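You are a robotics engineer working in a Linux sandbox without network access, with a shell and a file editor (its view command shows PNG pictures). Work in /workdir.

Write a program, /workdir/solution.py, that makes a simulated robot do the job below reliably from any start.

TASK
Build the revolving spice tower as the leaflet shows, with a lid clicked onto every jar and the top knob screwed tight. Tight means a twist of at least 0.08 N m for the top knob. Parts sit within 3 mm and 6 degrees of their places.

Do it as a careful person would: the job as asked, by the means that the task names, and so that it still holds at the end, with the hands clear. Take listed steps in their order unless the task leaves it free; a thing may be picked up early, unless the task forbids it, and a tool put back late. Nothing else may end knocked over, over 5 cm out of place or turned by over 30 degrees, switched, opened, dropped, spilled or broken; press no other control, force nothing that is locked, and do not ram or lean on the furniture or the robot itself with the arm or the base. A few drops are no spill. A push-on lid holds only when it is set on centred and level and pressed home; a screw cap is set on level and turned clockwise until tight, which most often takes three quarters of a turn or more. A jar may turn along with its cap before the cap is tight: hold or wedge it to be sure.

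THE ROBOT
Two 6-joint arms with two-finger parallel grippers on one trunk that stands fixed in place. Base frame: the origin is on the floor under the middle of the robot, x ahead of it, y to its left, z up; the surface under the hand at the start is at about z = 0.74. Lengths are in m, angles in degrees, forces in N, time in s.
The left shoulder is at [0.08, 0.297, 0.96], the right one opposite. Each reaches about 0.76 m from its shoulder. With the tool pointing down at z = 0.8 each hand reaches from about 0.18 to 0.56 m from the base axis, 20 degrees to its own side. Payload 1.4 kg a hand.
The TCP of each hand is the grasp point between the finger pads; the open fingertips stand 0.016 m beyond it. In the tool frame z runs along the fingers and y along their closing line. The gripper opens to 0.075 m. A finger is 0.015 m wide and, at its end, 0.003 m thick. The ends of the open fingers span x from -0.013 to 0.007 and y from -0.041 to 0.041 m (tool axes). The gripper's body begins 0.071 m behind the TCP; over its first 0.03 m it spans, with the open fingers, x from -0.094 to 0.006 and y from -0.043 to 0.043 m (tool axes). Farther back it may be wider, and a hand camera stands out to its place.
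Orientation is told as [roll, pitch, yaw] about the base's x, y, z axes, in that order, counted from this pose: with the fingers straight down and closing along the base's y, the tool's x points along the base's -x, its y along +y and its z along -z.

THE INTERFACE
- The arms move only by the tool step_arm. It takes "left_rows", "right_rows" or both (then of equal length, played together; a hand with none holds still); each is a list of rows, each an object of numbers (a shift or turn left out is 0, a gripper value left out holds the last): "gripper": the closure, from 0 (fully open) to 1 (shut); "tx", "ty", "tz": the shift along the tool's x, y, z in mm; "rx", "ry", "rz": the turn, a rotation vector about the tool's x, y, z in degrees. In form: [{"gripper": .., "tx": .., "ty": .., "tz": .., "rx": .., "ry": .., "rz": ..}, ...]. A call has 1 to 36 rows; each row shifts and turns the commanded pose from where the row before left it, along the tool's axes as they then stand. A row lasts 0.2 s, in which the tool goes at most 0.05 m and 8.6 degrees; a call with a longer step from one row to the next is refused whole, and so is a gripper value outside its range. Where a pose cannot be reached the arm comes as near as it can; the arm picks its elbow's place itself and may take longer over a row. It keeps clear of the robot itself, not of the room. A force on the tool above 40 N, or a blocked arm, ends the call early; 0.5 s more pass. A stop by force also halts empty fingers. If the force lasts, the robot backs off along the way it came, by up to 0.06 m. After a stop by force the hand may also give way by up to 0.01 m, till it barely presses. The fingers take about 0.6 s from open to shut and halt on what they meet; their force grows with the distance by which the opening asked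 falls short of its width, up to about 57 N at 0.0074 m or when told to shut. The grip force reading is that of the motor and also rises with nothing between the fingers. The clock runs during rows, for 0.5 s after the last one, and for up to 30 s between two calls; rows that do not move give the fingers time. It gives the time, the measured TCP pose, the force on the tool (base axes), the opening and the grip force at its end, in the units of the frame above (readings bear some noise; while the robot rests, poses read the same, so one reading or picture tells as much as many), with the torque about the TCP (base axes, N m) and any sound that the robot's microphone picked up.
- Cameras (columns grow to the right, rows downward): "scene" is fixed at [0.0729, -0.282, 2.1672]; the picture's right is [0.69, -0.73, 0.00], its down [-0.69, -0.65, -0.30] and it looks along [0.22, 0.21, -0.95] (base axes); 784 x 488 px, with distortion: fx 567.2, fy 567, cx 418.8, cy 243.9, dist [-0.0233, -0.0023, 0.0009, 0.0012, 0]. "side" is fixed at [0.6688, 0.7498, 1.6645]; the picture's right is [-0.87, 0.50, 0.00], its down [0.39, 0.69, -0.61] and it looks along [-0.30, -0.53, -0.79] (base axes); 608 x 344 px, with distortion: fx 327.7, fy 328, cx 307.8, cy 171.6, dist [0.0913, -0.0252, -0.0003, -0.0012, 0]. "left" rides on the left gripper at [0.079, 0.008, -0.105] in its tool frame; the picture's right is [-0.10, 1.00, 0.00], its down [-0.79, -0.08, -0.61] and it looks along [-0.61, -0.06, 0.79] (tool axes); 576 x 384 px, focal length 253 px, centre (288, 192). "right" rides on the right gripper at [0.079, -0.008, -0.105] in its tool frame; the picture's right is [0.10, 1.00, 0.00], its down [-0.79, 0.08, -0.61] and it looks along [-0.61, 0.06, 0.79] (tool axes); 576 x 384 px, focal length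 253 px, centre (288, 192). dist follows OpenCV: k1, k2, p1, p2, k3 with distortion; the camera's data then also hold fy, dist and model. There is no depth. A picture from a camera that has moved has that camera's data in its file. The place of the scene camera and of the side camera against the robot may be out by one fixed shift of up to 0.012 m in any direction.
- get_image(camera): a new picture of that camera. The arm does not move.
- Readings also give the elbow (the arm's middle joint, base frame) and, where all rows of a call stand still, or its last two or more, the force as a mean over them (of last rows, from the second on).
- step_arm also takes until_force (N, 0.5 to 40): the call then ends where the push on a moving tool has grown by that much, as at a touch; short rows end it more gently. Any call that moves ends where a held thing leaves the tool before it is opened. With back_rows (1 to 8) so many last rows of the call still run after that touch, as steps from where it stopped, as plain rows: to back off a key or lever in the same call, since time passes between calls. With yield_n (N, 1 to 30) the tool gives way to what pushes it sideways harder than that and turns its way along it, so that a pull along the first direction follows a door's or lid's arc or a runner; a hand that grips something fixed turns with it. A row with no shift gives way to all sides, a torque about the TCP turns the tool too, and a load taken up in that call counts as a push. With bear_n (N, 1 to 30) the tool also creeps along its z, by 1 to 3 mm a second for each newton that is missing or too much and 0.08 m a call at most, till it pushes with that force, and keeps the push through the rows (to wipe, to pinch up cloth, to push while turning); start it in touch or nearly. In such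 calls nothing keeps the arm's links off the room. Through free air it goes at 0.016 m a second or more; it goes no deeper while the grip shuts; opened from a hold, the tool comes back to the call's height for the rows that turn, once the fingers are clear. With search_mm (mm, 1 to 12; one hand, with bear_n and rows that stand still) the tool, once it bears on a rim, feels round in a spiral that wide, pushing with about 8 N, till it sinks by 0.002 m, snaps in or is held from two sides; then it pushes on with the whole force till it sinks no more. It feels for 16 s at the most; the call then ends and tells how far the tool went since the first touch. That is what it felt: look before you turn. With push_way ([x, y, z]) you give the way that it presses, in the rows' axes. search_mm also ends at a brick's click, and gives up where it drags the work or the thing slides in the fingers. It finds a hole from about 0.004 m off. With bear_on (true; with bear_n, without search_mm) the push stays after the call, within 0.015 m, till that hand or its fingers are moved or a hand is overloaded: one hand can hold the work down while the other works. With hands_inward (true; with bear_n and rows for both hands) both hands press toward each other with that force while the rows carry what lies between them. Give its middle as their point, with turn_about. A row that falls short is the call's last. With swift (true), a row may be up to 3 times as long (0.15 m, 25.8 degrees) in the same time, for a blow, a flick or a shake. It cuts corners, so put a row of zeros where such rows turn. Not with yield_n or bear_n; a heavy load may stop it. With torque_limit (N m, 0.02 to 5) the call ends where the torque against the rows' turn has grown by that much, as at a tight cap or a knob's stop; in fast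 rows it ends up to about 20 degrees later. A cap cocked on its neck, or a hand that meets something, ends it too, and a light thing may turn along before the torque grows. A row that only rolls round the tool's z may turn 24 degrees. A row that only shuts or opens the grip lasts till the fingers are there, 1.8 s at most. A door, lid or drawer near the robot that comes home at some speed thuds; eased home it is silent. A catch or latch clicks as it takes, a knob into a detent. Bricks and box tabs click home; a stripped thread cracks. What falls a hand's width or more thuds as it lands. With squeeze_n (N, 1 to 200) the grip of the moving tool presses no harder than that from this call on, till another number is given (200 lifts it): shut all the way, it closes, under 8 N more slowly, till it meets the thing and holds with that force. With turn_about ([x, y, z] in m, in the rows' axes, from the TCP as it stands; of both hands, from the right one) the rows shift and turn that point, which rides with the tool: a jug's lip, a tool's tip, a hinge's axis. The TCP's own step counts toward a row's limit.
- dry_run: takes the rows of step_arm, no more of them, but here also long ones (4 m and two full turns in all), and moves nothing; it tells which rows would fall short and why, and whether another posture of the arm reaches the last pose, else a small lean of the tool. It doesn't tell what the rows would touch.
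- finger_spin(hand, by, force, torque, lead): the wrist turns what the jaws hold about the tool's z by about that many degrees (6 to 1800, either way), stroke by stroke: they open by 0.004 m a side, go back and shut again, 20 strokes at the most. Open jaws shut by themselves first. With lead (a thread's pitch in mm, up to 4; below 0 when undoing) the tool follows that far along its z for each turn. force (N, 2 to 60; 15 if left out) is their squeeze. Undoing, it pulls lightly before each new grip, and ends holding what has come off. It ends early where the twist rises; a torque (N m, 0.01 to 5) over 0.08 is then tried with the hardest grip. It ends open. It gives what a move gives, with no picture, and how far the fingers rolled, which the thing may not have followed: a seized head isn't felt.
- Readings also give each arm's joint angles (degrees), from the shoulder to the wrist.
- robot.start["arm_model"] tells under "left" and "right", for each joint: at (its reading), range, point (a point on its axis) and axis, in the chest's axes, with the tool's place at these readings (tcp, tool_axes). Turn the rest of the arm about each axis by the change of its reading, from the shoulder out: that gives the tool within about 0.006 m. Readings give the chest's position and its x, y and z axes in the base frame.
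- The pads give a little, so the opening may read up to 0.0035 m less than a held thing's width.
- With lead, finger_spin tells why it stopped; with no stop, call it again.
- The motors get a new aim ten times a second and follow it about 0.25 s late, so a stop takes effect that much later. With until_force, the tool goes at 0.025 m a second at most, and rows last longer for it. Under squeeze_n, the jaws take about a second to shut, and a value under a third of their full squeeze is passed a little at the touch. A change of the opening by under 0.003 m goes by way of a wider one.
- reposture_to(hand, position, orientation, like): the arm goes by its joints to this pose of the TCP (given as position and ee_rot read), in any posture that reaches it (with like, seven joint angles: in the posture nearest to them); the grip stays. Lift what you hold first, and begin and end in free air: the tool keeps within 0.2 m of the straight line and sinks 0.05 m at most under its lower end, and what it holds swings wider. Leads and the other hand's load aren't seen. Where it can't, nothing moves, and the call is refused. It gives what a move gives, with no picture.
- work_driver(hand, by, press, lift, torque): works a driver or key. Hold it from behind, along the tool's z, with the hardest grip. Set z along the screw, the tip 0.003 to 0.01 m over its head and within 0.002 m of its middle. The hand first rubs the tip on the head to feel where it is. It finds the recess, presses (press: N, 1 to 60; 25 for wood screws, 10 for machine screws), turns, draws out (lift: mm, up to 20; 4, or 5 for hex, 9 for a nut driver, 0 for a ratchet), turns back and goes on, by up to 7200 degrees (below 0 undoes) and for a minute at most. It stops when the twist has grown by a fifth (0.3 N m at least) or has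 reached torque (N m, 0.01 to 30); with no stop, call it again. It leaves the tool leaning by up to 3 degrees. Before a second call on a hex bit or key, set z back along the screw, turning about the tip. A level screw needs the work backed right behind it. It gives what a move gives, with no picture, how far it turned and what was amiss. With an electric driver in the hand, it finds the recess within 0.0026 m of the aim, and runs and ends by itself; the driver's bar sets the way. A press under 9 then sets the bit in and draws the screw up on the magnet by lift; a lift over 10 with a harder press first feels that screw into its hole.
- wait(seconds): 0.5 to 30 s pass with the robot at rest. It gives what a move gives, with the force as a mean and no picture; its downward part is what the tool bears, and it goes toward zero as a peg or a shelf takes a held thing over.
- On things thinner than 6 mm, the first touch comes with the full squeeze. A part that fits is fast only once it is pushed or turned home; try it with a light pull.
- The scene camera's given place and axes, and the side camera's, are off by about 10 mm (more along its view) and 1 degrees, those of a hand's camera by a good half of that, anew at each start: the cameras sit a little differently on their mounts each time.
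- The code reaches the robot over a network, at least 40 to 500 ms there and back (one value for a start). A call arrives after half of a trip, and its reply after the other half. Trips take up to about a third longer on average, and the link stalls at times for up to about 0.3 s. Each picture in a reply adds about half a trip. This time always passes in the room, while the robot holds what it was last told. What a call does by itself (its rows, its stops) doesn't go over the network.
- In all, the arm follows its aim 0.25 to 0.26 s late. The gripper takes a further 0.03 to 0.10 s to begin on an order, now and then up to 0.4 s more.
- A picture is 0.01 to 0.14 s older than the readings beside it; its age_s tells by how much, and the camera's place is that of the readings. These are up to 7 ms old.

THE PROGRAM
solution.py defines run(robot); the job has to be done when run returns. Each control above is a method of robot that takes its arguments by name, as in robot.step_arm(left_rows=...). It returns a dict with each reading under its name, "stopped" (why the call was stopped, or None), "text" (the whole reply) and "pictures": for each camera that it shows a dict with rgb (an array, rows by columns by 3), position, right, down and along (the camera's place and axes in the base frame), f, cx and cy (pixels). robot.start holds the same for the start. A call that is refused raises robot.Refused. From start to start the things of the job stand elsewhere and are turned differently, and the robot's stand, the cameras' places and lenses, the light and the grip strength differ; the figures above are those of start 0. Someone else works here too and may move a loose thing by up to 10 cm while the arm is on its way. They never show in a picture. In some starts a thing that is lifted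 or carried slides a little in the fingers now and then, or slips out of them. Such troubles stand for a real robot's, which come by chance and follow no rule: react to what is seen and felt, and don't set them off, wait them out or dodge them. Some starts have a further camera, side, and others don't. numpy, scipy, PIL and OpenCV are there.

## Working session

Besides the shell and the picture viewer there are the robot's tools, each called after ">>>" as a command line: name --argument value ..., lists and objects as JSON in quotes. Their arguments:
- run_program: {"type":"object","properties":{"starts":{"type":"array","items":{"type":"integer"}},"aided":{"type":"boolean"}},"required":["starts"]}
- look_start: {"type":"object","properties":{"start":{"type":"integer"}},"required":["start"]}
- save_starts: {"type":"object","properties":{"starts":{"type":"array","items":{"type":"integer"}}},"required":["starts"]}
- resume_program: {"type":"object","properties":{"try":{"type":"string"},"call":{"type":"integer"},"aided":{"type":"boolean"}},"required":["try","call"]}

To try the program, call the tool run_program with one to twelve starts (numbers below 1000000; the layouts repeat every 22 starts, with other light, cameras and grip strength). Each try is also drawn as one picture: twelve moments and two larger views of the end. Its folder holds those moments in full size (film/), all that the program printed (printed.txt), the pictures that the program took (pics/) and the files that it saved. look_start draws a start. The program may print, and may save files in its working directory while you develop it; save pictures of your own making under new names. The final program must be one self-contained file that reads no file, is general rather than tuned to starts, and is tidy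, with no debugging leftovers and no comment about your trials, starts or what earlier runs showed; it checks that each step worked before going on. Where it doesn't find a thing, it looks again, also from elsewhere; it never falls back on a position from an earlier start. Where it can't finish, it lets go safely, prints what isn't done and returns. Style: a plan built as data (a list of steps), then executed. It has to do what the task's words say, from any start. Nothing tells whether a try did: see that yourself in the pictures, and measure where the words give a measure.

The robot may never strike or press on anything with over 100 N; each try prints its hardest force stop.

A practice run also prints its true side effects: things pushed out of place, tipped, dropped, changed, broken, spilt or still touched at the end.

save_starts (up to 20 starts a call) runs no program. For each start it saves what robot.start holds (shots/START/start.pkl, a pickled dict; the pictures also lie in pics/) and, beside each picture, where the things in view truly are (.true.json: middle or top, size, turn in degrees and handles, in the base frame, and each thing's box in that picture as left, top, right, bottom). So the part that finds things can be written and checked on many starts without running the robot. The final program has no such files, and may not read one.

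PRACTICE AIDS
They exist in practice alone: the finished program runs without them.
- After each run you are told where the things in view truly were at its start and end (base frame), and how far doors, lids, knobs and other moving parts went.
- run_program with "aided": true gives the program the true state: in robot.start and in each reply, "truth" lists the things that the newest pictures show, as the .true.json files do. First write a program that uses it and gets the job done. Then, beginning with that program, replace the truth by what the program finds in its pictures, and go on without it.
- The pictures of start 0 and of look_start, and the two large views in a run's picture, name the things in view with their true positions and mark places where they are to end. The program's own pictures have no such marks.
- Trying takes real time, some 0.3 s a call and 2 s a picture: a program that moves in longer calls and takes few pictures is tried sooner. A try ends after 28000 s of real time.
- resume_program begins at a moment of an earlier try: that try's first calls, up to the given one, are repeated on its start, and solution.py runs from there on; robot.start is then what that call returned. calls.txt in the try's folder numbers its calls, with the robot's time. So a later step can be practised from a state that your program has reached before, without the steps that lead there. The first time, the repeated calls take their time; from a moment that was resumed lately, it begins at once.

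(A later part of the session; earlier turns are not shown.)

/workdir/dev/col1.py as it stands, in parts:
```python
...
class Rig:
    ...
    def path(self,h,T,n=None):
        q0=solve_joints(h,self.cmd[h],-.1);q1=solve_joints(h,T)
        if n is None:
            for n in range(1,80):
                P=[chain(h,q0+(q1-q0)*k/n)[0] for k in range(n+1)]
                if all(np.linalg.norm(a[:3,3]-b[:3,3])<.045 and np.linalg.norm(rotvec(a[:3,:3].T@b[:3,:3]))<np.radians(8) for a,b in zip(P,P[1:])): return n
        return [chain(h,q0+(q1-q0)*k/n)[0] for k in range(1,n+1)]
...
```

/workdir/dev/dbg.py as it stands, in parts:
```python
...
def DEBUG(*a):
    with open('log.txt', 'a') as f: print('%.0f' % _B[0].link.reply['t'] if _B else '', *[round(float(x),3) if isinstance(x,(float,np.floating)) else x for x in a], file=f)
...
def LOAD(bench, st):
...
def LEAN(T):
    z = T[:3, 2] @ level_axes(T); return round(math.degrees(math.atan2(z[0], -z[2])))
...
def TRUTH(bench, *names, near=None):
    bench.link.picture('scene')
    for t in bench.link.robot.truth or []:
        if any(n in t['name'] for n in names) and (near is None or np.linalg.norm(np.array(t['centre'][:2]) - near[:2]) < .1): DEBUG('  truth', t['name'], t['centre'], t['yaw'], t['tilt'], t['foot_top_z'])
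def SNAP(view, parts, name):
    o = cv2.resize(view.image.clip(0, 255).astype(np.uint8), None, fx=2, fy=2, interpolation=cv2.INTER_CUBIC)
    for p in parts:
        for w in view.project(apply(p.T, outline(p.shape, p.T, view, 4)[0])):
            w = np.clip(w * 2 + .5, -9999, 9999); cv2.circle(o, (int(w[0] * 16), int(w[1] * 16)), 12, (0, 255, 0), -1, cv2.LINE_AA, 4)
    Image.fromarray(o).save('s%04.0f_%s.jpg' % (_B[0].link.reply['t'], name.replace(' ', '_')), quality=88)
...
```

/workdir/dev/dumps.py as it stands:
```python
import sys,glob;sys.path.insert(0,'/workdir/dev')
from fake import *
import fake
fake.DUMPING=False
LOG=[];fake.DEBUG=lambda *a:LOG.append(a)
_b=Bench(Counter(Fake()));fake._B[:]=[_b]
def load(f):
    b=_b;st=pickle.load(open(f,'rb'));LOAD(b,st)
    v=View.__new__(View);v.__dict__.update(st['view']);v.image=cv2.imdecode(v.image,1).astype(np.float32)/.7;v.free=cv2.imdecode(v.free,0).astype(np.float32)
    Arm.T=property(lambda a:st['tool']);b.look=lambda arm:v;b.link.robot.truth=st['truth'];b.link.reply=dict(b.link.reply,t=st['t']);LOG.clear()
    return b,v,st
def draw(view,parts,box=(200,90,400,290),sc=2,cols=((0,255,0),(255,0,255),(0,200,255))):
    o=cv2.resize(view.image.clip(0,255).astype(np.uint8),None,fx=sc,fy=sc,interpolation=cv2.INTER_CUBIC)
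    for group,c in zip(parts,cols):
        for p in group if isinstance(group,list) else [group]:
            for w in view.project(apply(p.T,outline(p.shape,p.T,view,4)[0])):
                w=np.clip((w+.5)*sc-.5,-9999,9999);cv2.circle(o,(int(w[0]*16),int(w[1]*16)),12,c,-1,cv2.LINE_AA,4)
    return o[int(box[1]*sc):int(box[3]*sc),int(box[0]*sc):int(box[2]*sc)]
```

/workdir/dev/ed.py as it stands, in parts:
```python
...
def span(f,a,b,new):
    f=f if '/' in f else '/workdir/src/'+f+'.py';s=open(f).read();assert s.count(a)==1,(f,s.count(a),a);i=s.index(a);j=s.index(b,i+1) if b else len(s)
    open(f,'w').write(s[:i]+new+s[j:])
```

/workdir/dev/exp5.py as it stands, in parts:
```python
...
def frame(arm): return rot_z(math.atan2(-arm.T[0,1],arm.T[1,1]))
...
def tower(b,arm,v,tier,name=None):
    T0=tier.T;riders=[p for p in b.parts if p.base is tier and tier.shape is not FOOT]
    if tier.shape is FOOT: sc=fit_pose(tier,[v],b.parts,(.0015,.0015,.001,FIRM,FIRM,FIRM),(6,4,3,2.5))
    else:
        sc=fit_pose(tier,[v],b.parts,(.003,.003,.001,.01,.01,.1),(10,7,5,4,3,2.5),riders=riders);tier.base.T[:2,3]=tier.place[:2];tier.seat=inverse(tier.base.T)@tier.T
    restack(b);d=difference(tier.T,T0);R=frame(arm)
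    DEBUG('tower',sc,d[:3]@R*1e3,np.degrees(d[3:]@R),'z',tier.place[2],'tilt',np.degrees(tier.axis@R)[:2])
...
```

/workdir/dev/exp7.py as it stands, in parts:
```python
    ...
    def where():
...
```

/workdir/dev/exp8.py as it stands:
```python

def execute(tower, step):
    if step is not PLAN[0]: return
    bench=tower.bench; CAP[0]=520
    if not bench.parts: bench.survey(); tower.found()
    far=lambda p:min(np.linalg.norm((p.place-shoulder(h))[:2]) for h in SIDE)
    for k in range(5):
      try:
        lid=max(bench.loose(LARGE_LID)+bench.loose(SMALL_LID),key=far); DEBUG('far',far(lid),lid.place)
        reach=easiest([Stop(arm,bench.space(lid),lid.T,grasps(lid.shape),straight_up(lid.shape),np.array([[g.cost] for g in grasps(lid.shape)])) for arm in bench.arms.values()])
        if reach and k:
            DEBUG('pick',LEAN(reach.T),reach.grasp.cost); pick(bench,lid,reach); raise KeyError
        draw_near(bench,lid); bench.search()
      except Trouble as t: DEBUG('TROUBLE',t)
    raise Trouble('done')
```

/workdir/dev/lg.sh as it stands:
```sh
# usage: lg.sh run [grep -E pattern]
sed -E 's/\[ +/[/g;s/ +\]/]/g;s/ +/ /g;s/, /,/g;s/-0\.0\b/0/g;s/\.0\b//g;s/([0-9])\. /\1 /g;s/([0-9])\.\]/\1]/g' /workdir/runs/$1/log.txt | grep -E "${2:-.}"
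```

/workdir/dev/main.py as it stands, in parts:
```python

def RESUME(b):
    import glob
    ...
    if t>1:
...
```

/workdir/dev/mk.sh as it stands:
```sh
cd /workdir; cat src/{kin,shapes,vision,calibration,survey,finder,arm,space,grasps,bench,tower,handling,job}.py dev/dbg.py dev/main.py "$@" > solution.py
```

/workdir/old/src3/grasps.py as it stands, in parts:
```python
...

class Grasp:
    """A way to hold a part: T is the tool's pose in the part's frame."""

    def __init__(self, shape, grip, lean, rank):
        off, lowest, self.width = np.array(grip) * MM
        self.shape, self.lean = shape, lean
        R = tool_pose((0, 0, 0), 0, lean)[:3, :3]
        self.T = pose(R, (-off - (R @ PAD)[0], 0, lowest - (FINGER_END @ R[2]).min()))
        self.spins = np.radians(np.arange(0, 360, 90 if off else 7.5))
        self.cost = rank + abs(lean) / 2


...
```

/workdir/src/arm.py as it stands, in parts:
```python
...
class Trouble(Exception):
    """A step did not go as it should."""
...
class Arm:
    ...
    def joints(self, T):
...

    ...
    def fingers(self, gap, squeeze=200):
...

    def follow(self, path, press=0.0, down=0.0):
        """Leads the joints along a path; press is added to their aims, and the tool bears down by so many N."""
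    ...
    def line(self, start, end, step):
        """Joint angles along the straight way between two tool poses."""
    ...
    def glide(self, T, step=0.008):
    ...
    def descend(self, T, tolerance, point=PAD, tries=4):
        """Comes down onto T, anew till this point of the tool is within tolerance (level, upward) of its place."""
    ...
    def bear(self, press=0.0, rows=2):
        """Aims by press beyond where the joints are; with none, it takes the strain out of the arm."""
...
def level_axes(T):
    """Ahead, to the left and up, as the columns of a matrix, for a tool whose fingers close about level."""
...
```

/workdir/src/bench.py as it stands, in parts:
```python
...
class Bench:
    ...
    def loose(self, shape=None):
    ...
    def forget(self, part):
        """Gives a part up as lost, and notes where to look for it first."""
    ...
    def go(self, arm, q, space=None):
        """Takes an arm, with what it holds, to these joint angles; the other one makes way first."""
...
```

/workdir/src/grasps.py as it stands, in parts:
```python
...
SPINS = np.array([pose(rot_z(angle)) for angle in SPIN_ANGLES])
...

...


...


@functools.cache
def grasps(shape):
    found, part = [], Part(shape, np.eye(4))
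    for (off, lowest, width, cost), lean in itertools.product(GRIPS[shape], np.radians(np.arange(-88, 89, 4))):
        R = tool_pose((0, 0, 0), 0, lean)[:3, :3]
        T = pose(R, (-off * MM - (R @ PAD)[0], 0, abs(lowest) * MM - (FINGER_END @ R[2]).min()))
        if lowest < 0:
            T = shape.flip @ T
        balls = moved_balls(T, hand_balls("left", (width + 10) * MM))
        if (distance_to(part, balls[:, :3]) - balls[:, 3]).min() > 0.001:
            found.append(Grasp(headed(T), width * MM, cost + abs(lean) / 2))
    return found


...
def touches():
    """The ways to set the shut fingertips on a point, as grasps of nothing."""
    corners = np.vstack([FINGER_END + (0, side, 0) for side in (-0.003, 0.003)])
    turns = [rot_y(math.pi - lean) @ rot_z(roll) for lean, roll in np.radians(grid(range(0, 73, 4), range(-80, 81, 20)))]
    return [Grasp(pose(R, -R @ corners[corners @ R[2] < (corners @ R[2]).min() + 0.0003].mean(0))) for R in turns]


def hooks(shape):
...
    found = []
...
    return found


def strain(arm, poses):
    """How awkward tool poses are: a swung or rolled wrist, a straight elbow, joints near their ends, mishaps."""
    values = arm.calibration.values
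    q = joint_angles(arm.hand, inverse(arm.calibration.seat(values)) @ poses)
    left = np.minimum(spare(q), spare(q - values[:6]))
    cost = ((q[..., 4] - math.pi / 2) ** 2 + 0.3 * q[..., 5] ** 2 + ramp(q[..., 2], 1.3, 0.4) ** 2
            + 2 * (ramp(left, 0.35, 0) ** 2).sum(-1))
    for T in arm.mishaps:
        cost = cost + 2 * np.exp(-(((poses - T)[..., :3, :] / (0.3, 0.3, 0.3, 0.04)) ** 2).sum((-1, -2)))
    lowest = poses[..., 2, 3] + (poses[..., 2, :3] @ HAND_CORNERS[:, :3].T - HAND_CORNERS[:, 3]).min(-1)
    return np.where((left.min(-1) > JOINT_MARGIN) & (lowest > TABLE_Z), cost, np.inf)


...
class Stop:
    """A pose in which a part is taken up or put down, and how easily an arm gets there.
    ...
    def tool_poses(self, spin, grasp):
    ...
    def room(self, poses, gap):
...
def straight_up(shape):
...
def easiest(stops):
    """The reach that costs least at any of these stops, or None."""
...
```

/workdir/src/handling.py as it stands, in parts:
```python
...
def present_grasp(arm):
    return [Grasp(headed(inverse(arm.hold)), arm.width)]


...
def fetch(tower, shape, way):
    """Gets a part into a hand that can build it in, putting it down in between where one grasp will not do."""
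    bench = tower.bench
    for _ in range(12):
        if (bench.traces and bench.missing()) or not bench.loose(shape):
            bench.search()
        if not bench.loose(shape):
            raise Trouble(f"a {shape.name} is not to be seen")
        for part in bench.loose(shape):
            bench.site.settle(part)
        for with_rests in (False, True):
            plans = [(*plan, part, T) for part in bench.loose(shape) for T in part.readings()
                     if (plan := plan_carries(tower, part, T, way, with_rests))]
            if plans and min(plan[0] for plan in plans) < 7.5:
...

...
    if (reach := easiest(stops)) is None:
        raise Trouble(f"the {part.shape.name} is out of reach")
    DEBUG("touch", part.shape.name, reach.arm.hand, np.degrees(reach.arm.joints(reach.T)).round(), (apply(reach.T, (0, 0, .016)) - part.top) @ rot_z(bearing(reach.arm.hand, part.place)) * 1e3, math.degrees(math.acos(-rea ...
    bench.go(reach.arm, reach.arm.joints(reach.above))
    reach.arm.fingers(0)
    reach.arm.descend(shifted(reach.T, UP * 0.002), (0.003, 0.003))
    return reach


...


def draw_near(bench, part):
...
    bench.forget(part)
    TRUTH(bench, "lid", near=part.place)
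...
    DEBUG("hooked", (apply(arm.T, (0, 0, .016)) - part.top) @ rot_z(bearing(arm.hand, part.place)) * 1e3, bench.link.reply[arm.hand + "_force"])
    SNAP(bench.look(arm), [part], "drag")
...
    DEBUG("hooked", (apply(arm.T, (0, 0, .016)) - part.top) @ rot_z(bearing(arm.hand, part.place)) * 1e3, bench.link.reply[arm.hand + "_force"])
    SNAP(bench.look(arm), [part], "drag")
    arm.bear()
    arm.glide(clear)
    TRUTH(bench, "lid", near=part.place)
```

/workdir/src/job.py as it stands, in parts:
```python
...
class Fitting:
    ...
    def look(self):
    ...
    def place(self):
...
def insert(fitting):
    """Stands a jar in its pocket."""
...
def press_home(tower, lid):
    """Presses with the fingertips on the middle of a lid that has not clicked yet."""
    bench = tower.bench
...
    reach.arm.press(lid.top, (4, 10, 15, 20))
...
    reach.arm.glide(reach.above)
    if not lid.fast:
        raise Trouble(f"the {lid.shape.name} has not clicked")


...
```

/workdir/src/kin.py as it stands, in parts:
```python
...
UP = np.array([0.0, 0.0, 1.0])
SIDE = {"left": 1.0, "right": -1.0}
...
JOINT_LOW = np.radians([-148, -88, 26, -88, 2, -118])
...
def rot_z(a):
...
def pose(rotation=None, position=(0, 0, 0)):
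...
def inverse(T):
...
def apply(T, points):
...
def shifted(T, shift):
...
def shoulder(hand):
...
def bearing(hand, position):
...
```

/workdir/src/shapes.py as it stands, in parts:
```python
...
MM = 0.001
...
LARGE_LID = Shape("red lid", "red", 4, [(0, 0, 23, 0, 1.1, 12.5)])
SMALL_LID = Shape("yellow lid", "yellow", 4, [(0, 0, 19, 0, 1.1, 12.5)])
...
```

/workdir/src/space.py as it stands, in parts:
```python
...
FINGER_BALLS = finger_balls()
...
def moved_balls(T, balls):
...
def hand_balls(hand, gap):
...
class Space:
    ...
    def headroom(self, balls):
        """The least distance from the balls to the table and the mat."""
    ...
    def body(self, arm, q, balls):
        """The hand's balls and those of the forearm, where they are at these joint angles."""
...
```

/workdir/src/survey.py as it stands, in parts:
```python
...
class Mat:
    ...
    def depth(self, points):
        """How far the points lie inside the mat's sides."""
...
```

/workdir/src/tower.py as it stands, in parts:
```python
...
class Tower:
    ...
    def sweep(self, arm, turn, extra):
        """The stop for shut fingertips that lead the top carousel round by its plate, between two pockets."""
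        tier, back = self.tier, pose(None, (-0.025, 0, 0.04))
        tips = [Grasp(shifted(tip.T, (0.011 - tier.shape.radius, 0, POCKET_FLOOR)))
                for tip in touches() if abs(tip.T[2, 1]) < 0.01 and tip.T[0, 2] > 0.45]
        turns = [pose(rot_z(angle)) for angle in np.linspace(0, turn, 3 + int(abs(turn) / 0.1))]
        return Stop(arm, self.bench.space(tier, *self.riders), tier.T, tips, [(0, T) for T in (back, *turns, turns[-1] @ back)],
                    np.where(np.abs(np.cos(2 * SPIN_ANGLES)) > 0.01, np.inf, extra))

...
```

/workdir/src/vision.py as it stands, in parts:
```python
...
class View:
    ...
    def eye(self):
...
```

```bash
cd /workdir; python - <<'E'
import sys;sys.path.insert(0,'dev');from ed import *
span('grasps','class Grasp:','@functools.cache\ndef grasps','''# A way to hold a part: T is the tool's pose in the part's frame.
Grasp = collections.namedtuple("Grasp", "T width cost", defaults=[0.0, 0.0])


def headed(T):
    """A tool pose in a part's frame, spun about the part's axis till the fingers head along x."""
    return pose(level_axes(T).T) @ T


''')
sub('grasps',("found.append(Grasp(T, width * MM","found.append(Grasp(headed(T), width * MM"),(".mean(0)), 0.0) for R in turns]",".mean(0))) for R in turns]"))
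span('grasps','def hooks(shape):','def strain','''def hooks(shape):
    """The ways to dip the shut fingers just behind the edge of a part's top, on the side that x points to."""
    found = []
    for tip, heading in itertools.product(touches(), np.radians(np.arange(-90, 91, 15))):
        T = pose(rot_z(heading), -UP * 0.003) @ tip.T
        balls = moved_balls(T, hand_balls("left", 0))
        x, y, _, radius = min(balls[:2 * len(FINGER_BALLS)], key=lambda b: (b[2] > b[3], b[0] - b[3]))
        found.append(Grasp(shifted(T, (shape.radius + radius + 0.002 - x, -y, 0))))
    return found


''')
sub('tower',("POCKET_FLOOR)), 0.0)","POCKET_FLOOR)))"))
sub('handling',("Grasp(inverse(arm.hold), arm.width)","Grasp(headed(inverse(arm.hold)), arm.width)"))
span('handling','def touch(bench',None,'''def touch(bench, part, stops):
    """Brings the shut fingers down at the easiest of these stops on a part."""
    if (reach := easiest(stops)) is None:
        raise Trouble(f"the {part.shape.name} is out of reach")
    DEBUG("touch", part.shape.name, reach.arm.hand, np.degrees(reach.arm.joints(reach.T)).round(), (apply(reach.T, (0, 0, .016)) - part.top) @ rot_z(bearing(reach.arm.hand, part.place)) * 1e3, math.degrees(math.acos(-reach.T[2, 2])), (reach.poses[1] - reach.T)[:3, 3] * 1e3)
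    bench.go(reach.arm, reach.arm.joints(reach.above))
    reach.arm.fingers(0)
    reach.arm.descend(shifted(reach.T, UP * 0.002), (0.003, 0.003))
    return reach


def shoves(bench, part):
    """The stops for strokes that bring a part nearer to a shoulder, without running it into anything."""
    arm, options, radius = bench.arms["left" if part.place[1] > 0 else "right"], hooks(part.shape), part.shape.radius
    space, mat = bench.space(part), bench.site.mat
    for length in (0.02, 0.035, 0.05, 0.065):
        stroke = pose(None, (-length, 0, 0))
        ends = part.middle + (SPINS @ stroke)[:, :3, 3]
        gain = -np.diff(np.linalg.norm([0 * ends + part.middle, ends] - shoulder(arm.hand), axis=2), axis=0)[0]
        free = np.array([space.room(np.array([[*end, radius]])) > 0 for end in ends])
        free &= (mat.depth(ends) < 0.002 - radius) | (mat.depth(part.middle) > -0.8 * radius)
        yield Stop(arm, space, pose(None, part.top), options, [(0, np.eye(4)), (0, stroke), (UP * 0.03, stroke), (UP * 0.03, np.eye(4))],
                   np.where(free & (gain > 0.002), -3 * np.log(np.abs(gain) + MM), np.inf))


def draw_near(bench, part):
    """Shoves a lid that lies too far off toward the robot; it has to be looked for afterwards."""
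    reach = touch(bench, part, list(shoves(bench, part)))
    arm, (start, end, clear, _) = reach.arm, reach.poses
    arm.mishaps.append(start)
    bench.forget(part)
    TRUTH(bench, "lid", near=part.place)
    arm.follow([arm.joints(start)] * 3, down=2)
    DEBUG("hooked", (apply(arm.T, (0, 0, .016)) - part.top) @ rot_z(bearing(arm.hand, part.place)) * 1e3, bench.link.reply[arm.hand + "_force"])
    SNAP(bench.look(arm), [part], "drag")
    arm.follow(arm.line(start, end, 0.003), down=2)
    DEBUG("hooked", (apply(arm.T, (0, 0, .016)) - part.top) @ rot_z(bearing(arm.hand, part.place)) * 1e3, bench.link.reply[arm.hand + "_force"])
    SNAP(bench.look(arm), [part], "drag")
    arm.bear()
    arm.glide(clear)
    TRUTH(bench, "lid", near=part.place)
''')
sub('job',('''    reach = touch(tower.bench, lid, touches())
''','''    bench = tower.bench
    reach = touch(bench, lid, [Stop(arm, bench.space(lid), pose(None, lid.top), touches(), straight_up(lid.shape),
                                    0.6 * (arm is not bench.out)) for arm in bench.arms.values()])
'''),("lid.fast = tower.bench.link.clicked","lid.fast = bench.link.clicked"))
E
bash dev/mk.sh; cd dev; cat > far3.py <<'E'
from dumps import *
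from dumps import _b as b
for f in ('019_start58/p09','019_start48/p18'):
    LOAD(b,pickle.load(open('/workdir/runs/%s.pkl'%f,'rb')))
    far=lambda p:min(np.linalg.norm((p.place-shoulder(h))[:2]) for h in SIDE)
    part=max(b.loose(LARGE_LID)+b.loose(SMALL_LID),key=far);arm=b.arms['left' if part.place[1]>0 else 'right']
    for k in range(6):
        t=time.time();r=easiest(list(shoves(b,part)))
        g=easiest([Stop(arm,b.space(part),part.T,grasps(part.shape),straight_up(part.shape))])
        print(f,round(far(part),3),part.place*1e3,round(time.time()-t,1),g and (LEAN(g.T),g.grasp.cost),end=' ')
        if not r or g: print();break
        st=(r.poses[1]-r.T)[:3,3]
        print(np.degrees(arm.joints(r.T)).round(),(apply(r.T,(0,0,.016))-r.place[:3,3])@rot_z(bearing(arm.hand,part.place))*1e3,round(math.degrees(math.acos(-r.T[2,2]))),st*1e3)
        part.T=shifted(part.T,st*.9)
E
python far3.py
```

```text
019_start58/p09 0.738 [776.14 122.08 740.  ] 1.4 None [ 12.  91.  32.  -6.  82. -61.] [ 5.98 25.49  2.19] 68 [ -7.65 -18.48   0.  ]
019_start58/p09 0.735 [769.25 105.45 740.  ] 1.4 None 
019_start48/p18 0.717 [ 768.11 -410.75  740.  ] 1.5 None [ -9.  86.  32.  -1.  83. -46.] [ 24.63 -11.07   2.65] 60 [-45.96  45.96   0.  ]
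019_start48/p18 0.67 [ 726.75 -369.38  740.  ] 1.5 (52, np.float64(3.453785605518526)) 
```

```bash
cd /workdir/dev; cat > far4.py <<'E'
from dumps import *
from dumps import _b as b
LOAD(b,pickle.load(open('/workdir/runs/019_start58/p09.pkl','rb')))
far=lambda p:min(np.linalg.norm((p.place-shoulder(h))[:2]) for h in SIDE)
part=max(b.loose(LARGE_LID)+b.loose(SMALL_LID),key=far);arm=b.arms['left']
for low in (26,20):
  JOINT_LOW[2]=math.radians(low)
  for s in list(shoves(b,part))[1::2]:
    print(low,s.way[1][1][0,3])
    for c in range(48):
      rows=np.nonzero(np.isfinite(s.costs[:,c]))[0]
      if not len(rows): continue
      out=[]
      for r in rows:
        P=s.tool_poses(SPINS[c],s.grasps[r].T);balls=hand_balls('left',0.01)
        qs=[arm.calibration.joints(T,-.1) for T in P]
        out.append((min(round(s.space.headroom(s.space.body(arm,q,balls))*1e3) for q in qs),np.degrees(qs[0]).round().tolist(),round(math.degrees(math.acos(-P[0][2,2]))),s.costs[r,c].round(1)))
      print('  ',((P[1]-P[0])[:2,3]*1e3).round(),len(rows),max(out))
E
python far4.py
```

```text
26 -0.035
   [ 5. 35.] 5 (3, [13.0, 92.0, 29.0, -1.0, 97.0, 86.0], 64, np.float64(28.5))
   [ 0. 35.] 2 (-3, [16.0, 93.0, 32.0, -7.0, 107.0, 89.0], 68, np.float64(26.6))
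   [-17. -30.] 2 (-3, [10.0, 94.0, 30.0, -6.0, 73.0, -85.0], 68, np.float64(26.6))
26 -0.065
   [ 8. 64.] 5 (3, [13.0, 92.0, 29.0, -1.0, 97.0, 86.0], 64, np.float64(27.7))
   [ 0. 65.] 2 (-3, [16.0, 93.0, 32.0, -7.0, 107.0, 89.0], 68, np.float64(25.2))
20 -0.035
   [ 5. 35.] 8 (3, [13.0, 92.0, 29.0, -1.0, 97.0, 86.0], 64, np.float64(27.8))
   [ 0. 35.] 6 (3, [15.0, 95.0, 23.0, 3.0, 106.0, 90.0], 64, np.float64(26.5))
   [-5. 35.] 1 (-22, [18.0, 97.0, 23.0, -5.0, 116.0, 71.0], 72, np.float64(24.0))
   [-17. -30.] 3 (1, [10.0, 94.0, 25.0, -2.0, 74.0, -65.0], 68, np.float64(24.0))
20 -0.065
   [ 8. 64.] 8 (3, [13.0, 92.0, 29.0, -1.0, 97.0, 86.0], 64, np.float64(26.9))
   [ 0. 65.] 6 (3, [15.0, 95.0, 23.0, 3.0, 106.0, 90.0], 64, np.float64(25.1))
   [-8. 64.] 1 (-22, [18.0, 97.0, 23.0, -5.0, 116.0, 71.0], 72, np.float64(22.4))
```

```bash
cd /workdir; python - <<'E'
import sys;sys.path.insert(0,'dev');from ed import *
span('handling','def shoves(bench','def draw_near','''def shoves(bench, part):
    """The stops for strokes that bring a part before a shoulder and nearer to it, without running into anything."""
    arm, options, radius = bench.arms["left" if part.place[1] > 0 else "right"], hooks(part.shape), part.shape.radius
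    space, mat, still = bench.space(part), bench.site.mat, np.eye(4)

    def remoteness(places):
        return np.linalg.norm((places - shoulder(arm.hand)) * (1, 1.5, 0), axis=-1)

    for length in (0.02, 0.035, 0.05, 0.065):
        stroke = pose(None, (-length, 0, 0))
        ends = part.middle + (SPINS @ stroke)[:, :3, 3]
        free = np.array([space.room(np.array([[*end, radius]])) > 0 for end in ends])
        free &= (mat.depth(ends) < 0.002 - radius) | (mat.depth(part.middle) > -0.8 * radius)
        gain = (remoteness(part.middle) - remoteness(ends)) * free
        yield Stop(arm, space, pose(None, part.top), options, [(0, still), (0, stroke), (UP * 0.03, stroke), (UP * 0.03, still)],
                   np.where(gain > 0.002, -3 * np.log(gain.clip(MM)), np.inf))


''')
E
bash dev/mk.sh; cd dev; python far3.py; cd ..; sed -i 's/CAP\[0\]=520/CAP[0]=480/' dev/exp8.py; bash dev/mk.sh dev/exp8.py
```

```text
019_start58/p09 0.738 [776.14 122.08 740.  ] 1.8 None [13. 92. 29. -1. 97. 86.] [  5.17 -31.3    0.59] 64 [ 8.48 64.44  0.  ]
019_start58/p09 0.734 [783.78 180.08 740.  ] 1.6 None [ 10.  90.  35.  -3. 101.  87.] [  6.77 -30.99   0.59] 64 [ 0. 65.  0.]
019_start58/p09 0.726 [783.78 238.58 740.  ] 1.8 None [  8.  93.  29.  -5.  86. -60.] [ 18.42 -29.49   2.19] 68 [-16.82  62.79   0.  ]
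019_start58/p09 0.709 [768.64 295.08 740.  ] 1.9 None [  3.  86.  34.   5.  89. -39.] [ 12.33 -28.74   2.65] 60 [-24.87  60.05   0.  ]
019_start58/p09 0.688 [746.25 349.13 740.  ] 1.8 (52, np.float64(3.453785605518526)) 
019_start48/p18 0.717 [ 768.11 -410.75  740.  ] 1.8 None [ -9.  86.  32.  -1.  83. -46.] [ 24.63 -11.07   2.65] 60 [-45.96  45.96   0.  ]
019_start48/p18 0.67 [ 726.75 -369.38  740.  ] 1.6 (52, np.float64(3.453785605518526)) 
```

>>> run_program --starts '[58,80,70,53,41,42]' --aided true

```text
start 58: the program ran to its end; ended at 70 s after 41 calls; force stops 0; side effects: none; picture: runs/021_start58/film.png
truly, at the start (base frame, m): spice tower foot middle [0.59, -0.11, 0.838], turned -90.0 degrees; large carousel middle [0.628, 0.075, 0.764], turned -90.0 degrees; large spice jar middle [0.444, 0.175, 0.776], turned 70.0 degrees; large spice jar middle [0.385, 0.062, 0.771], turned 45.0 degrees; large spice jar middle [0.368, -0.131, 0.767], turned 109.0 degrees; large spice jar middle [0.758, 0.335, 0.767], turned -82.0 degrees; small carousel middle [0.641, -0.283, 0.78], turned -99.0 degrees; small spice jar middle [0.452, -0.3, 0.772], turned 46.0 degrees; small spice jar middle [0.375, -0.466, 0.763], turned 63.0 degrees; small spice jar middle [0.66, -0.559, 0.763], turned -90.0 degrees; small spice jar middle [0.729, -0.395, 0.767], turned 39.0 degrees; spacer tube middle [0.534, -0.293, 0.776], turned 105.0 degrees; large spice jar lid middle [0.485, 0.095, 0.755], turned 16.0 degrees; large spice jar lid middle [0.52, 0.365, 0.746], turned 43.0 degrees; large spice jar lid middle [0.769, 0.138, 0.746], turned 64.0 degrees; large spice jar lid middle [0.543, 0.21, 0.755], turned -105.0 degrees
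truly, at the end (base frame, m): spice tower foot middle [0.59, -0.11, 0.838], turned -90.0 degrees; large carousel middle [0.628, 0.075, 0.764], turned -90.0 degrees; large spice jar middle [0.444, 0.175, 0.776], turned 70.0 degrees; large spice jar middle [0.385, 0.062, 0.771], turned 45.0 degrees; large spice jar middle [0.368, -0.131, 0.767], turned 109.0 degrees; large spice jar middle [0.758, 0.335, 0.767], turned -82.0 degrees; small carousel middle [0.641, -0.283, 0.78], turned -99.0 degrees; small spice jar middle [0.452, -0.3, 0.772], turned 46.0 degrees; small spice jar middle [0.375, -0.466, 0.763], turned 63.0 degrees; small spice jar middle [0.66, -0.559, 0.763], turned -90.0 degrees; small spice jar middle [0.729, -0.395, 0.767], turned 39.0 degrees; spacer tube middle [0.534, -0.293, 0.776], turned 105.0 degrees; large spice jar lid middle [0.485, 0.095, 0.755], turned 16.0 degrees; large spice jar lid middle [0.52, 0.365, 0.746], turned 43.0 degrees; large spice jar lid middle [0.769, 0.138, 0.746], turned 64.0 degrees; large spice jar lid middle [0.543, 0.21, 0.755], turned -105.0 degrees
Stopped, since done.
Not done: slide the large carousel onto the rod; stand the large jars in it; click the red lids on; slide the spacer tube onto the rod; slide the small carousel onto the rod; stand the small jars in it; click the yellow lids on; screw the top knob tight.

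start 80: the program ran to its end; ended at 89 s after 41 calls; force stops 0; side effects: none; picture: runs/021_start80/film.png
truly, at the start (base frame, m): spice tower foot middle [0.59, -0.11, 0.838], turned -90.0 degrees; large carousel middle [0.628, 0.075, 0.764], turned -90.0 degrees; large spice jar middle [0.444, 0.175, 0.776], turned 70.0 degrees; large spice jar middle [0.385, 0.062, 0.771], turned 45.0 degrees; large spice jar middle [0.368, -0.131, 0.767], turned 109.0 degrees; large spice jar middle [0.758, 0.335, 0.767], turned -82.0 degrees; small carousel middle [0.641, -0.283, 0.78], turned -99.0 degrees; small spice jar middle [0.452, -0.3, 0.772], turned 46.0 degrees; small spice jar middle [0.375, -0.466, 0.763], turned 63.0 degrees; small spice jar middle [0.66, -0.559, 0.763], turned -90.0 degrees; small spice jar middle [0.729, -0.395, 0.767], turned 39.0 degrees; spacer tube middle [0.534, -0.293, 0.776], turned 105.0 degrees; large spice jar lid middle [0.485, 0.095, 0.755], turned 16.0 degrees; large spice jar lid middle [0.52, 0.365, 0.746], turned 43.0 degrees; large spice jar lid middle [0.769, 0.138, 0.746], turned 64.0 degrees; large spice jar lid middle [0.543, 0.21, 0.755], turned -105.0 degrees
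truly, at the end (base frame, m): spice tower foot middle [0.59, -0.11, 0.838], turned -90.0 degrees; large carousel middle [0.628, 0.075, 0.764], turned -90.0 degrees; large spice jar middle [0.444, 0.175, 0.776], turned 70.0 degrees; large spice jar middle [0.385, 0.062, 0.771], turned 45.0 degrees; large spice jar middle [0.368, -0.131, 0.767], turned 109.0 degrees; large spice jar middle [0.758, 0.335, 0.767], turned -82.0 degrees; small carousel middle [0.641, -0.283, 0.78], turned -99.0 degrees; small spice jar middle [0.452, -0.3, 0.772], turned 46.0 degrees; small spice jar middle [0.375, -0.466, 0.763], turned 63.0 degrees; small spice jar middle [0.66, -0.559, 0.763], turned -90.0 degrees; small spice jar middle [0.729, -0.395, 0.767], turned 39.0 degrees; spacer tube middle [0.534, -0.293, 0.776], turned 105.0 degrees; large spice jar lid middle [0.485, 0.095, 0.755], turned 16.0 degrees; large spice jar lid middle [0.52, 0.365, 0.746], turned 43.0 degrees; large spice jar lid middle [0.769, 0.138, 0.746], turned 64.0 degrees; large spice jar lid middle [0.543, 0.21, 0.755], turned -105.0 degrees
Stopped, since done.
Not done: slide the large carousel onto the rod; stand the large jars in it; click the red lids on; slide the spacer tube onto the rod; slide the small carousel onto the rod; stand the small jars in it; click the yellow lids on; screw the top knob tight.

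start 70: the program ran to its end; ended at 152 s after 83 calls; force stops 0; side effects: none; picture: runs/021_start70/film.png
truly, at the start (base frame, m): spice tower foot middle [0.56, -0.026, 0.838], turned 158.0 degrees; large carousel middle [0.578, 0.175, 0.764], turned -90.0 degrees; large spice jar middle [0.335, 0.022, 0.767], turned 37.0 degrees; large spice jar middle [0.323, 0.114, 0.767], turned 1.0 degrees; large spice jar middle [0.317, 0.23, 0.767], turned 40.0 degrees; large spice jar middle [0.419, 0.428, 0.767], turned -158.0 degrees; small carousel middle [0.578, -0.195, 0.78], turned -90.0 degrees; small spice jar middle [0.339, -0.156, 0.767], turned 109.0 degrees; small spice jar middle [0.328, -0.227, 0.763], turned 31.0 degrees; small spice jar middle [0.405, -0.488, 0.763], turned 38.0 degrees; small spice jar middle [0.546, -0.472, 0.763], turned -106.0 degrees; spacer tube middle [0.471, -0.21, 0.776], turned -1.0 degrees; large spice jar lid middle [0.435, 0.122, 0.755], turned 0.0 degrees; large spice jar lid middle [0.57, 0.424, 0.746], turned 2.0 degrees; large spice jar lid middle [0.432, 0.229, 0.755], turned -100.0 degrees; large spice jar lid middle [0.401, 0.31, 0.755], turned 157.0 degrees
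truly, at the end (base frame, m): spice tower foot middle [0.56, -0.026, 0.838], turned 158.0 degrees; large carousel middle [0.578, 0.175, 0.764], turned -90.0 degrees; large spice jar middle [0.335, 0.022, 0.767], turned 37.0 degrees; large spice jar middle [0.323, 0.114, 0.767], turned 1.0 degrees; large spice jar middle [0.317, 0.23, 0.767], turned 40.0 degrees; large spice jar middle [0.419, 0.428, 0.767], turned -158.0 degrees; small carousel middle [0.578, -0.195, 0.78], turned -90.0 degrees; small spice jar middle [0.339, -0.156, 0.767], turned 109.0 degrees; small spice jar middle [0.328, -0.227, 0.763], turned 31.0 degrees; small spice jar middle [0.405, -0.488, 0.763], turned 38.0 degrees; small spice jar middle [0.546, -0.472, 0.763], turned -106.0 degrees; spacer tube middle [0.471, -0.21, 0.776], turned -1.0 degrees; large spice jar lid middle [0.435, 0.122, 0.755], turned 0.0 degrees; large spice jar lid middle [0.57, 0.424, 0.746], turned 2.0 degrees; large spice jar lid middle [0.432, 0.229, 0.755], turned -100.0 degrees; large spice jar lid middle [0.401, 0.31, 0.755], turned 157.0 degrees

start 53: the program ran to its end; ended at 234 s after 119 calls; force stops 0; side effects: none; picture: runs/021_start53/film.png
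truly, at the start (base frame, m): spice tower foot middle [0.54, 0.04, 0.838], turned -90.0 degrees; large carousel middle [0.578, 0.225, 0.764], turned -90.0 degrees; large spice jar middle [0.434, 0.488, 0.767], turned -168.0 degrees; large spice jar middle [0.331, 0.202, 0.767], turned 156.0 degrees; large spice jar middle [0.549, 0.37, 0.776], turned 151.0 degrees; large spice jar middle [0.378, 0.377, 0.776], turned -42.0 degrees; small carousel middle [0.578, -0.145, 0.78], turned -90.0 degrees; small spice jar middle [0.339, -0.037, 0.763], turned -13.0 degrees; small spice jar middle [0.342, -0.105, 0.763], turned 77.0 degrees; small spice jar middle [0.471, -0.167, 0.772], turned -103.0 degrees; small spice jar middle [0.369, -0.39, 0.763], turned -140.0 degrees; spacer tube middle [0.344, 0.255, 0.767], turned -95.0 degrees; large spice jar lid middle [0.354, 0.474, 0.746], turned 19.0 degrees; large spice jar lid middle [0.438, 0.199, 0.755], turned -26.0 degrees; large spice jar lid middle [0.735, 0.384, 0.746], turned -118.0 degrees; large spice jar lid middle [0.51, 0.519, 0.746], turned -34.0 degrees
truly, at the end (base frame, m): spice tower foot middle [0.54, 0.04, 0.838], turned -90.0 degrees; large carousel middle [0.578, 0.225, 0.764], turned -90.0 degrees; large spice jar middle [0.434, 0.488, 0.767], turned -168.0 degrees; large spice jar middle [0.331, 0.202, 0.767], turned 156.0 degrees; large spice jar middle [0.549, 0.37, 0.776], turned 151.0 degrees; large spice jar middle [0.378, 0.377, 0.776], turned -42.0 degrees; small carousel middle [0.578, -0.145, 0.78], turned -90.0 degrees; small spice jar middle [0.339, -0.037, 0.763], turned -13.0 degrees; small spice jar middle [0.342, -0.105, 0.763], turned 77.0 degrees; small spice jar middle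 [0.471, -0.167, 0.772], turned -103.0 degrees; small spice jar middle [0.369, -0.39, 0.763], turned -140.0 degrees; spacer tube middle [0.344, 0.255, 0.767], turned -95.0 degrees; large spice jar lid middle [0.354, 0.474, 0.746], turned 19.0 degrees; large spice jar lid middle [0.438, 0.199, 0.755], turned -26.0 degrees; large spice jar lid middle [0.735, 0.384, 0.746], turned -118.0 degrees; large spice jar lid middle [0.51, 0.519, 0.746], turned -34.0 degrees

start 41: the program ran to its end; ended at 204 s after 105 calls; force stops 0; side effects: none; picture: runs/021_start41/film.png
truly, at the start (base frame, m): spice tower foot middle [0.54, -0.06, 0.838], turned -90.0 degrees; large carousel middle [0.578, 0.125, 0.764], turned -90.0 degrees; large spice jar middle [0.429, 0.07, 0.776], turned 171.0 degrees; large spice jar middle [0.423, 0.154, 0.776], turned 121.0 degrees; large spice jar middle [0.41, -0.018, 0.776], turned 73.0 degrees; large spice jar middle [0.327, 0.109, 0.767], turned -162.0 degrees; small carousel middle [0.546, -0.267, 0.78], turned 78.0 degrees; small spice jar middle [0.369, -0.402, 0.772], turned -162.0 degrees; small spice jar middle [0.551, -0.475, 0.763], turned 140.0 degrees; small spice jar middle [0.437, -0.486, 0.763], turned 56.0 degrees; small spice jar middle [0.31, -0.184, 0.758], turned -94.0 degrees; spacer tube middle [0.343, 0.039, 0.767], turned -8.0 degrees; large spice jar lid middle [0.639, 0.388, 0.746], turned -4.0 degrees; large spice jar lid middle [0.431, 0.288, 0.755], turned -104.0 degrees; large spice jar lid middle [0.757, 0.193, 0.746], turned -140.0 degrees; large spice jar lid middle [0.381, 0.366, 0.746], turned 50.0 degrees
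truly, at the end (base frame, m): spice tower foot middle [0.54, -0.06, 0.838], turned -90.0 degrees; large carousel middle [0.578, 0.125, 0.764], turned -90.0 degrees; large spice jar middle [0.429, 0.07, 0.776], turned 171.0 degrees; large spice jar middle [0.423, 0.154, 0.776], turned 121.0 degrees; large spice jar middle [0.41, -0.018, 0.776], turned 73.0 degrees; large spice jar middle [0.327, 0.109, 0.767], turned -162.0 degrees; small carousel middle [0.546, -0.267, 0.78], turned 78.0 degrees; small spice jar middle [0.369, -0.402, 0.772], turned -162.0 degrees; small spice jar middle [0.551, -0.475, 0.763], turned 140.0 degrees; small spice jar middle [0.437, -0.486, 0.763], turned 56.0 degrees; small spice jar middle [0.31, -0.184, 0.758], turned -94.0 degrees; spacer tube middle [0.343, 0.039, 0.767], turned -8.0 degrees; large spice jar lid middle [0.639, 0.388, 0.746], turned -4.0 degrees; large spice jar lid middle [0.431, 0.288, 0.755], turned -104.0 degrees; large spice jar lid middle [0.442, 0.439, 0.746], turned -133.0 degrees; large spice jar lid middle [0.381, 0.366, 0.746], turned 50.0 degrees

start 42: the program ran to its end; ended at 171 s after 91 calls; force stops 0; side effects: none; picture: runs/021_start42/film.png
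truly, at the start (base frame, m): spice tower foot middle [0.507, -0.032, 0.838], turned 179.0 degrees; large carousel middle [0.579, 0.146, 0.764], turned -10.0 degrees; large spice jar middle [0.339, 0.032, 0.772], turned -129.0 degrees; large spice jar middle [0.419, 0.195, 0.776], turned 128.0 degrees; large spice jar middle [0.469, 0.416, 0.767], turned 89.0 degrees; large spice jar middle [0.373, 0.305, 0.776], turned 167.0 degrees; small carousel middle [0.578, -0.245, 0.78], turned -90.0 degrees; small spice jar middle [0.378, -0.174, 0.772], turned -60.0 degrees; small spice jar middle [0.527, -0.488, 0.763], turned -51.0 degrees; small spice jar middle [0.503, -0.37, 0.772], turned -7.0 degrees; small spice jar middle [0.325, -0.248, 0.763], turned 27.0 degrees; spacer tube middle [0.325, 0.273, 0.75], turned -90.0 degrees; large spice jar lid middle [0.602, 0.393, 0.746], turned -152.0 degrees; large spice jar lid middle [0.344, 0.129, 0.752], turned 89.0 degrees; large spice jar lid middle [0.756, 0.331, 0.746], turned 78.0 degrees; large spice jar lid middle [0.544, 0.288, 0.755], turned 156.0 degrees
truly, at the end (base frame, m): spice tower foot middle [0.507, -0.032, 0.838], turned 179.0 degrees; large carousel middle [0.579, 0.146, 0.764], turned -10.0 degrees; large spice jar middle [0.339, 0.032, 0.772], turned -129.0 degrees; large spice jar middle [0.419, 0.195, 0.776], turned 128.0 degrees; large spice jar middle [0.469, 0.416, 0.767], turned 89.0 degrees; large spice jar middle [0.373, 0.305, 0.776], turned 167.0 degrees; small carousel middle [0.578, -0.245, 0.78], turned -90.0 degrees; small spice jar middle [0.378, -0.174, 0.772], turned -60.0 degrees; small spice jar middle [0.527, -0.488, 0.763], turned -51.0 degrees; small spice jar middle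 [0.503, -0.37, 0.772], turned -7.0 degrees; small spice jar middle [0.325, -0.248, 0.763], turned 27.0 degrees; spacer tube middle [0.325, 0.273, 0.75], turned -90.0 degrees; large spice jar lid middle [0.602, 0.393, 0.746], turned -152.0 degrees; large spice jar lid middle [0.344, 0.129, 0.752], turned 89.0 degrees; large spice jar lid middle [0.38, 0.438, 0.746], turned 91.0 degrees; large spice jar lid middle [0.544, 0.288, 0.755], turned 156.0 degrees
```

```bash
cd /workdir; for r in 58 80 70 53 41 42; do echo "## $r"; bash dev/lg.sh 021_start$r | cut -c1-170 | head -42; done
```

```text
## 58
70 survey 17 21 0.265
70 far 0.742 [0.78 0.11 0.74]
70 TROUBLE the red lid is out of reach
70 far 0.742 [0.78 0.11 0.74]
70 TROUBLE the red lid is out of reach
70 far 0.742 [0.78 0.11 0.74]
70 TROUBLE the red lid is out of reach
70 far 0.742 [0.78 0.11 0.74]
70 TROUBLE the red lid is out of reach
70 far 0.742 [0.78 0.11 0.74]
70 TROUBLE the red lid is out of reach
70 END
## 80
89 survey 17 21 0.321
89 far 0.737 [0.78 0.13 0.74]
89 TROUBLE the red lid is out of reach
89 far 0.737 [0.78 0.13 0.74]
89 TROUBLE the red lid is out of reach
89 far 0.737 [0.78 0.13 0.74]
89 TROUBLE the red lid is out of reach
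89 far 0.737 [0.78 0.13 0.74]
89 TROUBLE the red lid is out of reach
89 far 0.737 [0.78 0.13 0.74]
89 TROUBLE the red lid is out of reach
89 END
## 70
69 survey 17 21 0.298
69 far 0.715 [0.77 -0.41 0.74]
69 touch yellow lid right [-9 84 36 -3 83 -46] [20.49 -15.43 2.65] 60 [-32.5 56.29 0]
92 descend [[-1.4,0,1.4]]
92 FORGET yellow lid [0.77 -0.41 0.74]
94 hooked [18.76 -14.62 1.79] [-1.7,0.1,2.6]
99 hooked [-19.75 29.25 1.57] [4.7,-1.2,-0.2]
116 === saved search0116 call 62
116 search 4 [('yellow lid',[0.738,-0.36,0.74],[0,0,1])] []
116 far 0.681 [0.74 -0.36 0.74]
116 pick 52 0.454
124 hover yellow lid 0.816 [-0.7 3 -0.3]
132 descend [[0.1,1,3.1],[1.7,0.4,4.7],[0.3,0.6,0.9]]
133 grip 37.1 38
135 held 0.786 [-0.1 -0.5 0] 
138 held 0.821 [-0 -0.2 0.1] 
140 descend [[0.2,-1,1.5]]
146 hover yellow lid 0.745 [0.5 0.3 0.2]
152 Traceback (most recent call last):
 File "solution.py",line 2587,in run
 try: _run(Counter(robot));DEBUG('END')
 ~~~~^^^^^^^^^^^^^^^^
 File "solution.py",line 2506,in run
 execute(tower,step)
 ~~~~~~~^^^^^^^^^^^^^
 File "solution.py",line 2600,in execute
 DEBUG('pick',LEAN(reach.T),reach.grasp.cost); pick(bench,lid,reach); raise KeyError
 ^^^^^^^^^^^^^^
KeyError
## 53
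76 survey 17 20 0.279
152 === saved search0152 call 80
152 search 17 [('spacer tube',[0.344,0.256,0.74],[0,0,1])] []
152 far 0.724 [0.78 -0.22 0.74]
152 touch yellow lid right [6 91 31 -8 67 -73] [21.82 24.57 2.19] 68 [-32.5 -56.29 0]
170 descend [[-0.4,-2.3,2.7]]
170 FORGET yellow lid [0.78 -0.22 0.74]
171 hooked [21.86 24.51 3.13] [-2.5,-0.2,4]
177 hooked [-16.2 -20.62 2.8] [5.6,0.6,-0.5]
199 === saved search0199 call 102
199 search 4 [('yellow lid',[0.749,-0.267,0.74],[0,0,1])] []
199 far 0.689 [0.75 -0.27 0.74]
199 pick 52 0.454
208 hover yellow lid 0.785 [1.2 1.8 0.5]
210 descend [[-0.2,-1.2,0.9]]
212 grip 37.4 38
214 held 0.779 [-0.2 -1.4 0] 
219 held 0.776 [-0.1 -0 0.1] 
222 descend [[-0.3,-0.7,1.4]]
227 hover yellow lid 0.885 [-1.8 -0.6 -0.7]
234 Traceback (most recent call last):
 File "solution.py",line 2587,in run
 try: _run(Counter(robot));DEBUG('END')
 ~~~~^^^^^^^^^^^^^^^^
 File "solution.py",line 2506,in run
 execute(tower,step)
 ~~~~~~~^^^^^^^^^^^^^
 File "solution.py",line 2600,in execute
 DEBUG('pick',LEAN(reach.T),reach.grasp.cost); pick(bench,lid,reach); raise KeyError
 ^^^^^^^^^^^^^^
KeyError
## 41
73 survey 17 21 0.288
73 far 0.7 [0.75 0.19 0.74]
73 touch red lid left [12 83 34 6 88 -21] [13.71 -27.52 2.52] 56 [-16.82 62.79 0]
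102 descend [[0.9,0.8,3.7],[2.7,1.3,10.1],[0.6,-0.2,1.3]]
102 FORGET red lid [0.75 0.19 0.74]
102 truth large spice jar lid [0.757,0.193,0.746] -140 0 [0.74,0.753]
104 hooked [12.1 -28.12 -0.67] [-0.2,-0.5,2.9]
110 hooked [-16.74 19.43 -4.16] [5.1,-1.9,0.2]
113 truth large spice jar lid [0.768,0.224,0.746] -156 0 [0.74,0.753]
129 === saved search0129 call 66
129 search 4 [('red lid',[0.763,0.224,0.74],[0,0,1])] []
129 far 0.707 [0.76 0.22 0.74]
129 touch red lid left [10 85 35 -1 86 -42] [22.04 -23.96 2.65] 60 [-32.5 56.29 0]
143 descend [[-1.1,-0.1,0.1]]
143 FORGET red lid [0.76 0.22 0.74]
143 truth large spice jar lid [0.768,0.224,0.746] -156 0 [0.74,0.753]
145 hooked [21.06 -23.62 2.91] [-5.5,1.7,3.5]
150 hooked [-15.16 21.11 3.67] [3.9,-0.8,-1]
153 truth large spice jar lid [0.739,0.27,0.746] -155 0 [0.74,0.753]
170 === saved search0170 call 88
170 search 4 [('red lid',[0.733,0.27,0.74],[0,0,1])] []
170 far 0.674 [0.73 0.27 0.74]
170 pick 52 0.454
179 hover red lid 0.888 [-0.4 -0.1 -0.1]
181 descend [[-0.3,0.9,1.4]]
183 grip 45.1 46
185 held 0.827 [0.1 1.3 -0.2] err [6 0 0] 0/0
190 held 0.773 [-0 -0.2 -0.1] err [6 -2 -0] 1/1
192 descend [[-0.5,-1.1,0.3]]
198 hover red lid 0.876 [0.6 -0.3 0.2]
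204 Traceback (most recent call last):
 File "solution.py",line 2587,in run
 try: _run(Counter(robot));DEBUG('END')
 ~~~~^^^^^^^^^^^^^^^^
 File "solution.py",line 2506,in run
 execute(tower,step)
 ~~~~~~~^^^^^^^^^^^^^
 File "solution.py",line 2600,in execute
 DEBUG('pick',LEAN(reach.T),reach.grasp.cost); pick(bench,lid,reach); raise KeyError
 ^^^^^^^^^^^^^^
KeyError
## 42
74 survey 17 21 0.276
74 far 0.706 [0.77 0.3 0.74]
74 touch red lid left [-2 87 31 7 72 -53] [21.67 -25.11 2.65] 60 [-39.57 51.57 0]
103 descend [[0.8,0.8,4.8],[0.3,0.1,6.3],[1.1,1.5,4.8],[-0.2,-0.6,4.9]]
103 FORGET red lid [0.77 0.3 0.74]
103 truth large spice jar lid [0.756,0.331,0.746] 78 0 [0.74,0.753]
105 hooked [20 -26.82 1.2] [-6.5,-0.5,3.4]
110 hooked [-15.86 19.59 3.36] [5.7,-1,-0.5]
113 truth large spice jar lid [0.722,0.372,0.746] 83 0 [0.74,0.753]
129 === saved search0129 call 68
129 search 4 [('red lid',[0.734,0.347,0.74],[0,0,1])] []
129 far 0.675 [0.73 0.35 0.74]
129 pick 52 0.454
137 hover red lid 0.9 [-0.9 -0.3 -0.4]
148 descend [[-1.6,2.8,-0.5],[2.7,2,4.8],[3,1.7,7],[-0.5,1.3,-1]]
149 grip 45.1 46
151 held 0.829 [-0.2 -1.1 0.1] 
157 held 0.773 [-0 -0.1 0.1] err [-8 18 -0] 0/0
160 descend [[0.4,0.5,0.4]]
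165 hover red lid 0.885 [-0.3 -0.1 -0.1]
171 Traceback (most recent call last):
 File "solution.py",line 2587,in run
 try: _run(Counter(robot));DEBUG('END')
 ~~~~^^^^^^^^^^^^^^^^
 File "solution.py",line 2506,in run
 execute(tower,step)
 ~~~~~~~^^^^^^^^^^^^^
 File "solution.py",line 2600,in execute
 DEBUG('pick',LEAN(reach.T),reach.grasp.cost); pick(bench,lid,reach); raise KeyError
 ^^^^^^^^^^^^^^
KeyError
```

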